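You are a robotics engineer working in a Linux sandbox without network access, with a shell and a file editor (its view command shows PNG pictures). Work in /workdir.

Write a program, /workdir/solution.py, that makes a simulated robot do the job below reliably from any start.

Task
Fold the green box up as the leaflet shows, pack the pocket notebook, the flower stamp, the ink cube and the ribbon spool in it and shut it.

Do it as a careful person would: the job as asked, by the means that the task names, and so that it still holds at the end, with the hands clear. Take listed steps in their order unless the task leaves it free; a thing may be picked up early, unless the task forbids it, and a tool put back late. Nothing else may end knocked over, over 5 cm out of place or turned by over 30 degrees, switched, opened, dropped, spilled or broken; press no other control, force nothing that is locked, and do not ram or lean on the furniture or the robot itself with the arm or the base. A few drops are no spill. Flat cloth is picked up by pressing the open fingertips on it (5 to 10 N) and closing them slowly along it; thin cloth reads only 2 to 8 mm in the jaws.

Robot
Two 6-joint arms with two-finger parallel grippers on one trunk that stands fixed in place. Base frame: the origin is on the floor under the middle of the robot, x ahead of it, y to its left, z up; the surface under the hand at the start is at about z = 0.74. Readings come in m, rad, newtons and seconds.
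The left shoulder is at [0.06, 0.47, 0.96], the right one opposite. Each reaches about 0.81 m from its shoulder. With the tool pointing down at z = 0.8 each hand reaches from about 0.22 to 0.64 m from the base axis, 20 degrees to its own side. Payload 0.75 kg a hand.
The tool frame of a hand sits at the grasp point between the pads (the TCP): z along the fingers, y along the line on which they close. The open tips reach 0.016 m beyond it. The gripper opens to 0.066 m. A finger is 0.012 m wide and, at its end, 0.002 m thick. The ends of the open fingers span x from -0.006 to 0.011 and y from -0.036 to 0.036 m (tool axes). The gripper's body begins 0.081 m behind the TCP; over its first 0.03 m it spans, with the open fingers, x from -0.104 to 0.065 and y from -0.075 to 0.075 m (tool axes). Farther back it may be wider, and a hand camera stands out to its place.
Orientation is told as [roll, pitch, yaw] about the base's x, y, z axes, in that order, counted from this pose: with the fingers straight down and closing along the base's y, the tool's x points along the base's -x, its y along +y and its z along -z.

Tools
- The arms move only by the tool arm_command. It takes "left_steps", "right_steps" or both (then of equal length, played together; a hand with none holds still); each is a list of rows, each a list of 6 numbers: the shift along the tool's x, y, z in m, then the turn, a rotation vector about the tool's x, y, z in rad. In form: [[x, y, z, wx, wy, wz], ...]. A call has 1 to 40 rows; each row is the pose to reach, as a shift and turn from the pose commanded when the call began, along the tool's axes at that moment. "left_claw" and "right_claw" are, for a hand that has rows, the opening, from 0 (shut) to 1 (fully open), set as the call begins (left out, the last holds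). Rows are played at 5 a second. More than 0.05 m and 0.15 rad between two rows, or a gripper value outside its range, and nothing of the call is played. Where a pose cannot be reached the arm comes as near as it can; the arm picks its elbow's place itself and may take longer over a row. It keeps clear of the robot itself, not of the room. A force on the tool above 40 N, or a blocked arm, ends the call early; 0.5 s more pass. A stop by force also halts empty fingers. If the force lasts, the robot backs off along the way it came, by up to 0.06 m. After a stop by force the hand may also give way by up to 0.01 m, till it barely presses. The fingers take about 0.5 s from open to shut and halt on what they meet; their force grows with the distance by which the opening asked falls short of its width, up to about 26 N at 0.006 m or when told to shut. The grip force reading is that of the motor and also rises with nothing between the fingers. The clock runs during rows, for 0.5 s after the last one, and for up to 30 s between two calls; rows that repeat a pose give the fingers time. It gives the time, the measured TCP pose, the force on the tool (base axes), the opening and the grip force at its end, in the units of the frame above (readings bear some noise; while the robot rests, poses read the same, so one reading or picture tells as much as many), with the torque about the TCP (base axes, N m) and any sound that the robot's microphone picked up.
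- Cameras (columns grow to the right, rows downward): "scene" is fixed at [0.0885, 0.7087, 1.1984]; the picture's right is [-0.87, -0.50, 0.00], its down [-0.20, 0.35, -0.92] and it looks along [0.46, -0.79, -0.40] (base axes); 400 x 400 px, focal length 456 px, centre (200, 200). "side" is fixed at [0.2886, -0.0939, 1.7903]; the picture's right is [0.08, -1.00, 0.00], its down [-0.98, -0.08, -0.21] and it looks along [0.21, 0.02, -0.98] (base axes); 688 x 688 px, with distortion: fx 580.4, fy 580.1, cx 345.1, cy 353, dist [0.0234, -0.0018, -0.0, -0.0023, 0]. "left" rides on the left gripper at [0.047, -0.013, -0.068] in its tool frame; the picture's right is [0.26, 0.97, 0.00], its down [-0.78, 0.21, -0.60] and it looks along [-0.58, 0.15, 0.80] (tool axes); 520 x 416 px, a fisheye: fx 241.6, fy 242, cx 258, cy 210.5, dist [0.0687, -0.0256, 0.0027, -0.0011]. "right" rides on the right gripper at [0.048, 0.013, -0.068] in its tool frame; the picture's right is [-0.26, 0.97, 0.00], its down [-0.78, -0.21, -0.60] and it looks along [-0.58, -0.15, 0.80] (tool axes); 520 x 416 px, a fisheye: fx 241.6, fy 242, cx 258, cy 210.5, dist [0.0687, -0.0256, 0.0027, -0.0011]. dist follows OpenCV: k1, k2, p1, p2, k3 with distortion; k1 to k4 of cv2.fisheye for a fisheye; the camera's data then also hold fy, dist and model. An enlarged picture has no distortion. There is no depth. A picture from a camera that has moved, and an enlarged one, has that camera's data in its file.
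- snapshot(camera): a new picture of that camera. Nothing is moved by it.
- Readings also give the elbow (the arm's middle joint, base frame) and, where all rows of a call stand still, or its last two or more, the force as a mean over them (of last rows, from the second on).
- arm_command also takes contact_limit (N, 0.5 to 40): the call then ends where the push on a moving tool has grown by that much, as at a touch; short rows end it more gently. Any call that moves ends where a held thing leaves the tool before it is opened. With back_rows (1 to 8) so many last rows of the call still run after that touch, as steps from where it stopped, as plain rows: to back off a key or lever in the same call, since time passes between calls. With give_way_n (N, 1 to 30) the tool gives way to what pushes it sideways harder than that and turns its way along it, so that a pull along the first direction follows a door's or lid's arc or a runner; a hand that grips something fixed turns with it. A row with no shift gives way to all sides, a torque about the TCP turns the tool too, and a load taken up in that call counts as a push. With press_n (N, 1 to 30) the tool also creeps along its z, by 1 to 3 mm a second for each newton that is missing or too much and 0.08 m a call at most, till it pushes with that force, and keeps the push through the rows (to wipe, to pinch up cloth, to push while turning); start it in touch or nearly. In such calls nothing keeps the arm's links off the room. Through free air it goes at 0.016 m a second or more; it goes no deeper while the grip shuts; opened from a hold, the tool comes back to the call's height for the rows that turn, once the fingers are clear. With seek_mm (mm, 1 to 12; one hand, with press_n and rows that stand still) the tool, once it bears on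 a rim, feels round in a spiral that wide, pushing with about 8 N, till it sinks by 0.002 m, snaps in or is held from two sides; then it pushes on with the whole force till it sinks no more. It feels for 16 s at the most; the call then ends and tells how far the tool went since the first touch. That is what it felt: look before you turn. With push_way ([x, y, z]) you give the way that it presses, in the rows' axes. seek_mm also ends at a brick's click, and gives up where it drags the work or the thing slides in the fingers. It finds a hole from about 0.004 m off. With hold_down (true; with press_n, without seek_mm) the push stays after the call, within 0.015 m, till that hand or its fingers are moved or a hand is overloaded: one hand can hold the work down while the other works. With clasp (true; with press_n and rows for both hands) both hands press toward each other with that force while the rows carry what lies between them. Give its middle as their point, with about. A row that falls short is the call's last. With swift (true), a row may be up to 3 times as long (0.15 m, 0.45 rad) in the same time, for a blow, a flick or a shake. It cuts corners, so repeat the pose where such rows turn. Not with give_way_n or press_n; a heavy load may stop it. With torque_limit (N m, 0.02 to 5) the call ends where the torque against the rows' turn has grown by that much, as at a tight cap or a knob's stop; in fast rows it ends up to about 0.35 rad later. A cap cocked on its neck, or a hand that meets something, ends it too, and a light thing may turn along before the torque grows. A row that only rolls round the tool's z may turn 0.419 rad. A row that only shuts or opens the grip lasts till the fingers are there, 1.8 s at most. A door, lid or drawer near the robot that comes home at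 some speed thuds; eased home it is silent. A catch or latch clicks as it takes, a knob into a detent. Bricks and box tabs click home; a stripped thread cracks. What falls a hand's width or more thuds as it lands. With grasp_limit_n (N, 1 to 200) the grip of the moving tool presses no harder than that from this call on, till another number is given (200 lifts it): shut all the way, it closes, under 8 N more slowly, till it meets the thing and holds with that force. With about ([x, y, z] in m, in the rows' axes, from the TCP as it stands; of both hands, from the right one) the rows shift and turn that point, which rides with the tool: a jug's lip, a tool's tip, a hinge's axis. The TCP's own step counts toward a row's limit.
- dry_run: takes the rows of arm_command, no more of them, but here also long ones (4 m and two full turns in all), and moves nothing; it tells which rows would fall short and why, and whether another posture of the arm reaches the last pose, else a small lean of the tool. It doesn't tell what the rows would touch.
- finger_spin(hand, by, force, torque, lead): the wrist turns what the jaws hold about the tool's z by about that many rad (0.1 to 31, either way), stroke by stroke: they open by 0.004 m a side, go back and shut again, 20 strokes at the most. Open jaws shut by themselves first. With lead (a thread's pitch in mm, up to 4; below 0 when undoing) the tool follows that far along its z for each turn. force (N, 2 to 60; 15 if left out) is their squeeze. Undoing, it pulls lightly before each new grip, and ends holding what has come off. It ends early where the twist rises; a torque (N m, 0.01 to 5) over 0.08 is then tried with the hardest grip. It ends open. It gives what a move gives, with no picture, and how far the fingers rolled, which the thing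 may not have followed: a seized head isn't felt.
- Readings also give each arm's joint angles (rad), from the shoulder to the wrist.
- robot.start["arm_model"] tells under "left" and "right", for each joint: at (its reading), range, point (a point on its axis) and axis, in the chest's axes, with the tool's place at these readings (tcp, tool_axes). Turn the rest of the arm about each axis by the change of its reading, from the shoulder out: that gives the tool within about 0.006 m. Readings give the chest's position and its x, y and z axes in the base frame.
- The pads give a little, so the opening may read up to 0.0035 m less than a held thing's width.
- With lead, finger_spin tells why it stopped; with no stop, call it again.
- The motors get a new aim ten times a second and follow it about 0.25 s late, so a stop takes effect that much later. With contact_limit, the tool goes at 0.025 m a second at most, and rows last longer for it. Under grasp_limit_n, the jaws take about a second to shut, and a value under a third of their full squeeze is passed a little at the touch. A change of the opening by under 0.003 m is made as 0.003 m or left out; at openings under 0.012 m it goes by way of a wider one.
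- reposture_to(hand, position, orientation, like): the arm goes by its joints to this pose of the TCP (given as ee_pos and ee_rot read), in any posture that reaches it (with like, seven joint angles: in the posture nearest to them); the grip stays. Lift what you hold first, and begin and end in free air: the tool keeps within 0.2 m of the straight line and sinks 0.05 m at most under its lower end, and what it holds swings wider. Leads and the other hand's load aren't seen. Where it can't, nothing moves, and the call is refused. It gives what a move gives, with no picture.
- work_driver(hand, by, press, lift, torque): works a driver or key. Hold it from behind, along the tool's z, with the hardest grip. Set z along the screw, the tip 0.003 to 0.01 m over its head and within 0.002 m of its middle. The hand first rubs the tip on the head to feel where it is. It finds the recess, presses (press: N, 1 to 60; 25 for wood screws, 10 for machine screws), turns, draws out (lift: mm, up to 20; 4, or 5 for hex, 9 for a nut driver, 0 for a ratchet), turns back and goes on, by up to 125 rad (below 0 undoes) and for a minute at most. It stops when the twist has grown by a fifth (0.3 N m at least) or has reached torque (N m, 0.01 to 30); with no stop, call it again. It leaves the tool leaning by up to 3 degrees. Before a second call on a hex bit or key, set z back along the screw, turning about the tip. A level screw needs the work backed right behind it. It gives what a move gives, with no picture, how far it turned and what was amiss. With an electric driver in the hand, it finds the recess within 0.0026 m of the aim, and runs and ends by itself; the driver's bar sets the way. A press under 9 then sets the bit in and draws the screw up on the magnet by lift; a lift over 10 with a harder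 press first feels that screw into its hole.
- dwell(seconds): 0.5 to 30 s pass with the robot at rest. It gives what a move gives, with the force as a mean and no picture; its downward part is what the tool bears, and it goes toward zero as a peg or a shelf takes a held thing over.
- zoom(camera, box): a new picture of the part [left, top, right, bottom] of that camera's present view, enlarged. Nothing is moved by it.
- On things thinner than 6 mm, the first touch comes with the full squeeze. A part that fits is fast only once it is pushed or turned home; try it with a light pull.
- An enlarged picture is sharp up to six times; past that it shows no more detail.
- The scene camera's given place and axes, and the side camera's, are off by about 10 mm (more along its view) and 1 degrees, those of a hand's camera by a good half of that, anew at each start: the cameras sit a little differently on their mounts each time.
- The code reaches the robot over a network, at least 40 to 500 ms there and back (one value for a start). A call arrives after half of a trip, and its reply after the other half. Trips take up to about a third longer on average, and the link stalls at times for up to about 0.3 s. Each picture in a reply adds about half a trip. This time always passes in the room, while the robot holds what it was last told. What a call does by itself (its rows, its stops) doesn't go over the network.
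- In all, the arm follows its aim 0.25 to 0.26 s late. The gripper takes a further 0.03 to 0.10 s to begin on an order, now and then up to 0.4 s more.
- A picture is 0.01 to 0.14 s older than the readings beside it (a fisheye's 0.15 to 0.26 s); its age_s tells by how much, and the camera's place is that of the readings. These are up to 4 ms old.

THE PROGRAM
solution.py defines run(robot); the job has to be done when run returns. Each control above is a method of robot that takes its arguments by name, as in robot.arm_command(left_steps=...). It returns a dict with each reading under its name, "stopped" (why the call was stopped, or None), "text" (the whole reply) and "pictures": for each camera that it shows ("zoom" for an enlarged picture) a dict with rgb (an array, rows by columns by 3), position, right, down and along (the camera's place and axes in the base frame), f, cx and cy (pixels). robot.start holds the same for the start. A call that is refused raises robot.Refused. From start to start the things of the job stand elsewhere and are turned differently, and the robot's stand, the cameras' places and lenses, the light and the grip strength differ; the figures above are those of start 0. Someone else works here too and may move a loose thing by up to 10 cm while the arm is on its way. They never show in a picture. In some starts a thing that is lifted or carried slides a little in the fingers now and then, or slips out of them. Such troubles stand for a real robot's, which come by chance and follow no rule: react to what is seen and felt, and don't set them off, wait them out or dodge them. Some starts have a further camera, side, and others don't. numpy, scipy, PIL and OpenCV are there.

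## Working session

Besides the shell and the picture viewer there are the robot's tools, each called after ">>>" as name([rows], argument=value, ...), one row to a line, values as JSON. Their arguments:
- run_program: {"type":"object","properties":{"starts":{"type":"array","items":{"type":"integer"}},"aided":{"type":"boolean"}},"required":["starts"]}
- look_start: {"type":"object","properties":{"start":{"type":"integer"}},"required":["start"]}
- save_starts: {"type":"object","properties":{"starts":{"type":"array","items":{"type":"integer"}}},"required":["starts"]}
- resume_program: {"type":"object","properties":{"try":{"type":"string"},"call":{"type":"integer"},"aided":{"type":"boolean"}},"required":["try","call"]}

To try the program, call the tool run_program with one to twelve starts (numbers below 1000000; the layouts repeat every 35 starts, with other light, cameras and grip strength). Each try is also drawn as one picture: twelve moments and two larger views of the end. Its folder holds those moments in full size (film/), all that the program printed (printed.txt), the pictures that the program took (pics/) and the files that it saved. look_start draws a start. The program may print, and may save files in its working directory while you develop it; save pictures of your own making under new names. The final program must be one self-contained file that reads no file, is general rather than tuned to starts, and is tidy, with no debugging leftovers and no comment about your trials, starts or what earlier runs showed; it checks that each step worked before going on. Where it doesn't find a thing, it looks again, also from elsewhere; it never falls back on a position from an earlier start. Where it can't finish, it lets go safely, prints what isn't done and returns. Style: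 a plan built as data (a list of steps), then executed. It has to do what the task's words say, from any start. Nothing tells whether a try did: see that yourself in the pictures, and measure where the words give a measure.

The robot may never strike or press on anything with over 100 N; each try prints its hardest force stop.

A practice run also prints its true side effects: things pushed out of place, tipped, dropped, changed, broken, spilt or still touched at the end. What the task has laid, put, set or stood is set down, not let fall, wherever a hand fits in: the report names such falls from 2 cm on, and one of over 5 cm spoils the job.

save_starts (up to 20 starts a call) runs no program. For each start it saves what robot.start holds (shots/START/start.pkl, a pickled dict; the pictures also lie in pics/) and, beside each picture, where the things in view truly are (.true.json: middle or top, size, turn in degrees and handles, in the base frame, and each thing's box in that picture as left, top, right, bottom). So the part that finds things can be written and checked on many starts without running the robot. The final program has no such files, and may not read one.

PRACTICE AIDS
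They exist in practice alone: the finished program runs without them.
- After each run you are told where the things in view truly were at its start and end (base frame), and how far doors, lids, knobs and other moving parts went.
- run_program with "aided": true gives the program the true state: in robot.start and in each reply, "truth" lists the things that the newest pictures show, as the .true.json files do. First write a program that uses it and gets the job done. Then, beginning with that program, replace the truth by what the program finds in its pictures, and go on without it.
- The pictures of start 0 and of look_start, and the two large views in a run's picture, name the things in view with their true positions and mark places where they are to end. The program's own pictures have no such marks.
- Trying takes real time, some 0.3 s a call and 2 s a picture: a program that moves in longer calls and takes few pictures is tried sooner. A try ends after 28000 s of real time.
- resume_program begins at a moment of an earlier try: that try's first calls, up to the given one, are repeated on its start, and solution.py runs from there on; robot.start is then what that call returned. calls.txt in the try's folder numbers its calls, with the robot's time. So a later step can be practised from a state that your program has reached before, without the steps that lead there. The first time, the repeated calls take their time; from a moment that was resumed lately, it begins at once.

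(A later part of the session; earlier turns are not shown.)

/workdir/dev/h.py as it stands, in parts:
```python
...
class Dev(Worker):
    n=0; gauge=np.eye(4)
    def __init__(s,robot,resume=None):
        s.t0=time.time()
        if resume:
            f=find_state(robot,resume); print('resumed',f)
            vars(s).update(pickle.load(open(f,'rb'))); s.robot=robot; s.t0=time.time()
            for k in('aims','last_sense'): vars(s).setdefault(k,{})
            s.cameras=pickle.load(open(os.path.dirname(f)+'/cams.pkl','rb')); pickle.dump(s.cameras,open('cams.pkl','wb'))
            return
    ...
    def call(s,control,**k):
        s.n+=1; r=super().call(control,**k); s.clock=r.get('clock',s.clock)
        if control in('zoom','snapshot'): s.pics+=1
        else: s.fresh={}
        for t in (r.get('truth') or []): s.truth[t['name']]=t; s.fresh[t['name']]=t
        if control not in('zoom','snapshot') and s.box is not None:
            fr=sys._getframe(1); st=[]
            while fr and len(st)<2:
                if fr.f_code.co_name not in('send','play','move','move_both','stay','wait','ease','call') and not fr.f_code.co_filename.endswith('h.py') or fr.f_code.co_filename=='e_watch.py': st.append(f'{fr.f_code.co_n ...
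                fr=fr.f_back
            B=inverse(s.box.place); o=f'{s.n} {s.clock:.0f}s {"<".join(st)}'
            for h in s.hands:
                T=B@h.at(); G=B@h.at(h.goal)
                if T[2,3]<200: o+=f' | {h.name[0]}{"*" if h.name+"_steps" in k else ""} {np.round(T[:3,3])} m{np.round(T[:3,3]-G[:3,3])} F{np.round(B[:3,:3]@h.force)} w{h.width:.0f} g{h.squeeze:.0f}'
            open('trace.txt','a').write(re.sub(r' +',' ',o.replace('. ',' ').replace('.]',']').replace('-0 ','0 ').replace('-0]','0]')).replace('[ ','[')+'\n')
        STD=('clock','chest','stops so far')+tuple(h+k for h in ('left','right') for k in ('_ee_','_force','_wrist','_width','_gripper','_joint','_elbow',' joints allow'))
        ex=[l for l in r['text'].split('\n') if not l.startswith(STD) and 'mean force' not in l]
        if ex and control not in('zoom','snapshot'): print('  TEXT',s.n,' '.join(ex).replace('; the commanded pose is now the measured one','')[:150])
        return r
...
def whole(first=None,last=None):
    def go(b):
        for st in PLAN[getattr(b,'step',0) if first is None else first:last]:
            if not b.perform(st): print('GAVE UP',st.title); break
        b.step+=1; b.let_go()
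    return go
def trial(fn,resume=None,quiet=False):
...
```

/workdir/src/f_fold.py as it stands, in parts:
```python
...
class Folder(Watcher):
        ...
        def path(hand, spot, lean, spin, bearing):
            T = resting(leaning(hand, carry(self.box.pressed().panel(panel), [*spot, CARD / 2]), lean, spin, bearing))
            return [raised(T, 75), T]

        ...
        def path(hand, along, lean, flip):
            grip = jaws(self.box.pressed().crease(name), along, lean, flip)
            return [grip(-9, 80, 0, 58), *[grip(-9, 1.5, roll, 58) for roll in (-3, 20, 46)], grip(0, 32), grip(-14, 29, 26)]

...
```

View /workdir/runs/105_start0/film.png

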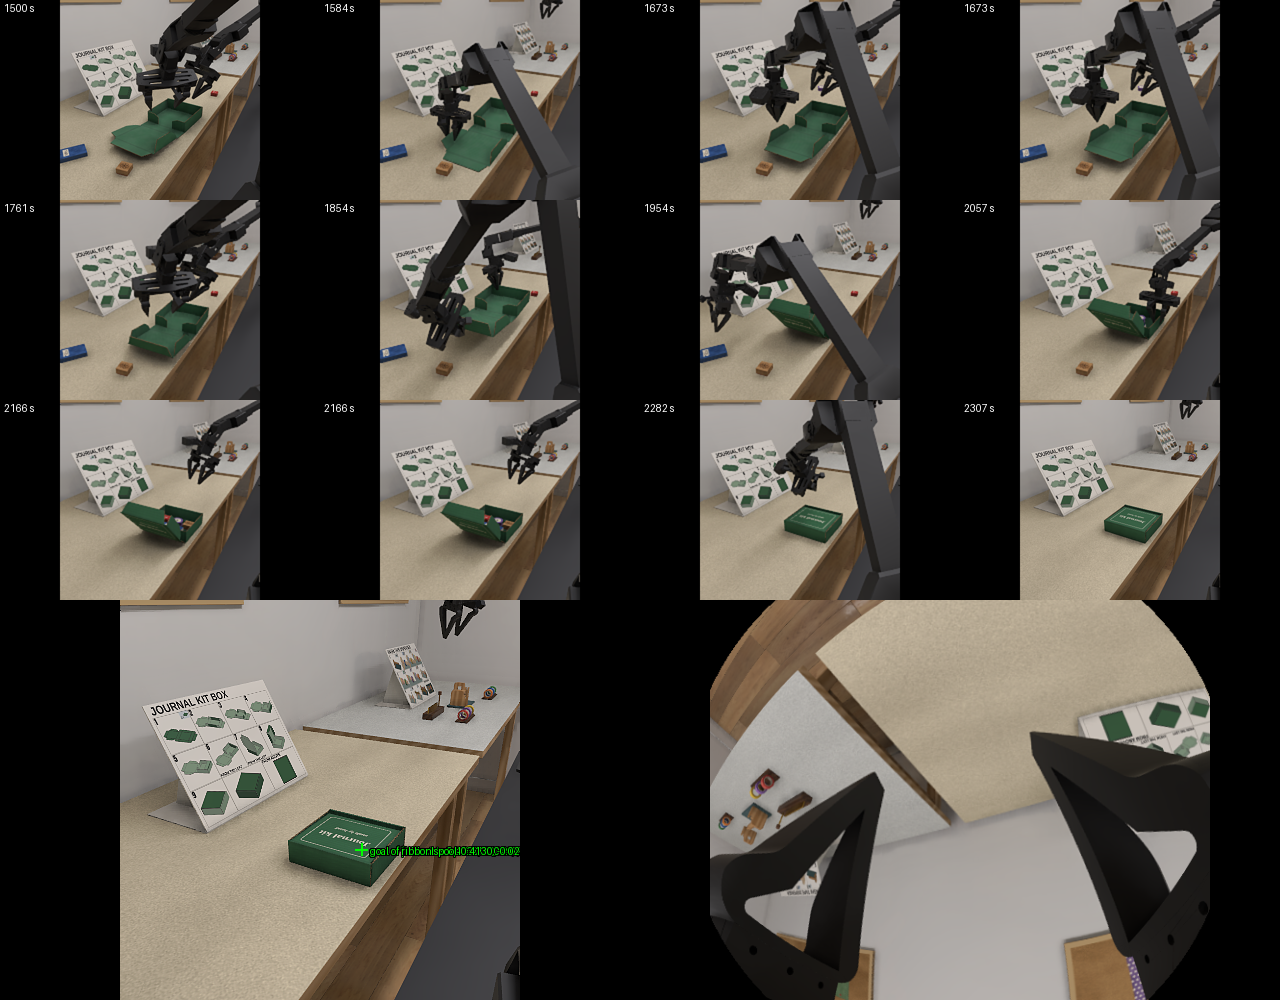

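```bash
cd /workdir; tail -32 runs/105*/trace.txt | cut -c1-170; ls runs/105*/pics | tail -6; head -12 runs/105*/printed.txt
```

```text
1278 2234s anchor:262<approach:27 | l [-1 -1 79] m[0 1 -1] F[-1 1 0] w0 g20 | r [-1 -126 98] m[-1 -1 -1] F[-1 -1 -1] w0 g21
1279 2235s tuck_flap:148<shut_lid:175 | l [-1 -1 79] m[0 1 -1] F[-1 0 0] w0 g20 | r* [-1 -99 76] m[-1 -1 -1] F[-6 -4 3] w0 g20
1280 2236s settle:359<tuck_flap:149 | l [-1 -1 79] m[0 1 -1] F[-1 0 0] w0 g20 | r* [1 -98 77] m[1 0 0] F[-7 -4 3] w0 g21
1281 2237s settle:359<tuck_flap:149 | l [-1 -1 79] m[0 1 -1] F[-1 2 0] w0 g20 | r* [1 -98 76] m[1 0 0] F[8 3 -6] w0 g20
1282 2240s tuck_flap:150<shut_lid:175 | l [-1 -1 79] m[0 1 -1] F[-2 1 1] w0 g20 | r* [0 -70 78] m[0 1 2] F[-6 -6 5] w0 g21
1283 2241s settle:359<tuck_flap:151 | l [-1 -1 79] m[0 1 -1] F[-2 2 -2] w0 g21 | r* [-1 -69 77] m[-1 2 1] F[-7 -5 3] w0 g20
1284 2242s settle:359<tuck_flap:151 | l [-1 -1 79] m[0 1 -1] F[-1 0 0] w0 g20 | r* [-2 -70 77] m[-2 1 0] F[-8 -5 4] w0 g20
1285 2243s settle:359<tuck_flap:151 | l [-1 -1 79] m[0 1 -1] F[-2 0 1] w0 g21 | r* [0 -70 78] m[0 1 1] F[7 4 -6] w0 g20
1286 2245s tuck_flap:152<shut_lid:175 | l* [-2 0 66] m[-1 2 -3] F[-2 1 5] w0 g21 | r* [-1 -69 64] m[-1 0 0] F[-6 -6 5] w0 g20
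1287 2247s tuck_flap:153<shut_lid:175 | l [-2 0 66] m[-1 2 -3] F[-1 2 4] w0 g21 | r* [-1 -125 98] m[-1 0 0] F[7 4 -6] w0 g20
1288 2251s travel:144<park:154 | l [-2 0 65] m[-1 2 -4] F[-1 1 5] w0 g20
1289 2252s anchor:262<park:155 | l [-2 0 65] m[-1 2 -4] F[-1 1 3] w0 g20
1290 2253s lower_lid:122<shut_lid:178 | l* [-3 2 49] m[-3 4 -8] F[-1 -1 3] w0 g20
1291 2254s lower_lid:122<shut_lid:178 | l* [-4 2 45] m[-3 4 -5] F[-4 5 9] w0 g21
1292 2255s keep_still:334<lower_lid:125 | l* [-4 2 45] m[-3 4 -5] F[-3 2 5] w0 g20
1293 2256s press:30<shut_lid:179 | l* [-4 2 45] m[-3 4 -5] F[-7 5 2] w0 g20
1294 2257s press:31<shut_lid:179 | l* [-4 1 45] m[-3 3 -5] F[-2 2 8] w0 g20
1295 2258s press:32<shut_lid:179 | l* [-3 1 45] m[-3 3 -6] F[2 -1 12] w0 g20
1296 2269s shut_lid:180<perform:183 | l [-3 1 44] m[-3 3 -6] F[-1 0 14] w0 g20
1297 2270s let_up:35<shut_lid:182 | l* [-3 0 47] m[-2 2 -4] F[-2 2 0] w0 g20
1298 2272s let_up:36<shut_lid:182 | l* [-1 -2 149] m[0 0 -1] F[6 -4 -4] w0 g20
1299 2282s shut_lid:183<perform:183 | l [0 -3 153] m[0 -1 3] F[6 -5 -2] w0 g20
1300 2285s travel:144<visit:71 | l* [-59 202 193] m[-1 -1 -2] F[7 -6 2] w66 g0
1301 2286s visit:72<lookout:84 | l [-58 204 192] m[0 1 -2] F[6 -6 -1] w66 g0
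1302 2290s travel:144<visit:71 | l [-58 204 192] m[0 1 -2] F[5 -5 -1] w66 g0
1303 2291s visit:72<lookout:84 | l [-59 204 192] m[-1 1 -2] F[5 -4 -1] w66 g0 | r [-71 -14 200] m[0 1 -2] F[1 2 4] w66 g0
1308 2296s anchor:262<let_go:165 | l [-58 202 192] m[1 0 0] F[-1 1 -1] w66 g0 | r [-71 -16 198] m[-1 1 -3] F[0 0 2] w66 g0
1309 2297s anchor:262<let_go:165 | l [-58 202 192] m[1 0 0] F[0 1 -1] w66 g0 | r [-71 -16 198] m[0 -1 -1] F[0 -1 -1] w66 g0
1310 2301s travel:144<park:154 | r [-71 -16 198] m[0 0 0] F[0 1 0] w66 g0
1311 2302s anchor:262<park:155 | r [-71 -16 198] m[0 0 0] F[1 1 1] w66 g0
1312 2306s travel:144<park:154
1313 2307s anchor:262<park:155
997_right.json
997_right.png
998_zoom.json
998_zoom.png
999_zoom.json
999_zoom.png
resumed /workdir/runs/101_start0/state_900.pkl
#17 lift the right lid wing [900 p189 1500s real 0 cpu 1]
  slide (410,-80,0.0)
  way 900 r 1.00 wa=left side,al=0,le=0,fl=0
  look 922 (409,-81,0.0) err(-0.6,-0.2,-0.0) wt=83/77 iw=98/102
  way 922 l 0.87 al=-15,le=0,fl=1
  TEXT 939 stopped in row 3 (left hand): the held thing left the tool
  look 945 (406,-81,2.1) err(-1.2,-2.1,-0.0) iw=98/102 rlw=25/23
  look 964 (402,-80,1.6) err(0.3,-0.2,0.1) wt=83/77 rlw=66/64
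#18 fold the right lid wing [964 p206 1609s real 70 cpu 12]
  way 964 l 0.96 al=-20,le=0,sp=225
  way 966 r 0.92 sp=(-20, 15),le=20,sp=180,be=-30
```

```bash
cd /workdir; free -g | head -2; python3 - <<'E'
s=open('/workdir/dev/h.py').read()
s=s.replace('''        s.n+=1; r=super().call''','''        if s.clock>s.cap: raise RuntimeError('time cap')
        s.n+=1; r=super().call''').replace("n=0; gauge=np.eye(4)","n=0; gauge=np.eye(4); cap=3300")
open('/workdir/dev/h.py','w').write(s)
E
cat > dev/sum.py <<'E'
import sys,glob,re
for d in sorted(glob.glob(f'/workdir/runs/{int(sys.argv[1]):03d}_start*'),key=lambda d:int(d.split('start')[1])):
    L=open(d+'/log.txt').read().split('\n'); step=''; o=[]; last=''
    for l in L:
        if l.startswith('#'): step=l.split()[0]
        if l.startswith('While'): o.append(step+' '+l.split(': ',1)[1][:48])
        if l.startswith(('GAVE','Trace','Runtime')) or 'Error' in l: o.append(l[:60])
        if l.startswith('  look'): last=l
    u=[]
    for x in o:
        if u and u[-1][0]==x: u[-1][1]+=1
        else: u.append([x,1])
    print(d.split('_')[-1],step,[l for l in L if l.startswith('end')][-1:],'|',' | '.join(x+(f' x{n}' if n>1 else '') for x,n in u)); print('   ',last[:170])
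E
cat > solution.py <<'E'
import sys; sys.path.insert(0,'/workdir/dev'); from h import *
run=trial(whole(0),None,True)
E
```

```text
               total        used        free      shared  buff/cache   available
Mem:               3           0           3           0           0           3
```

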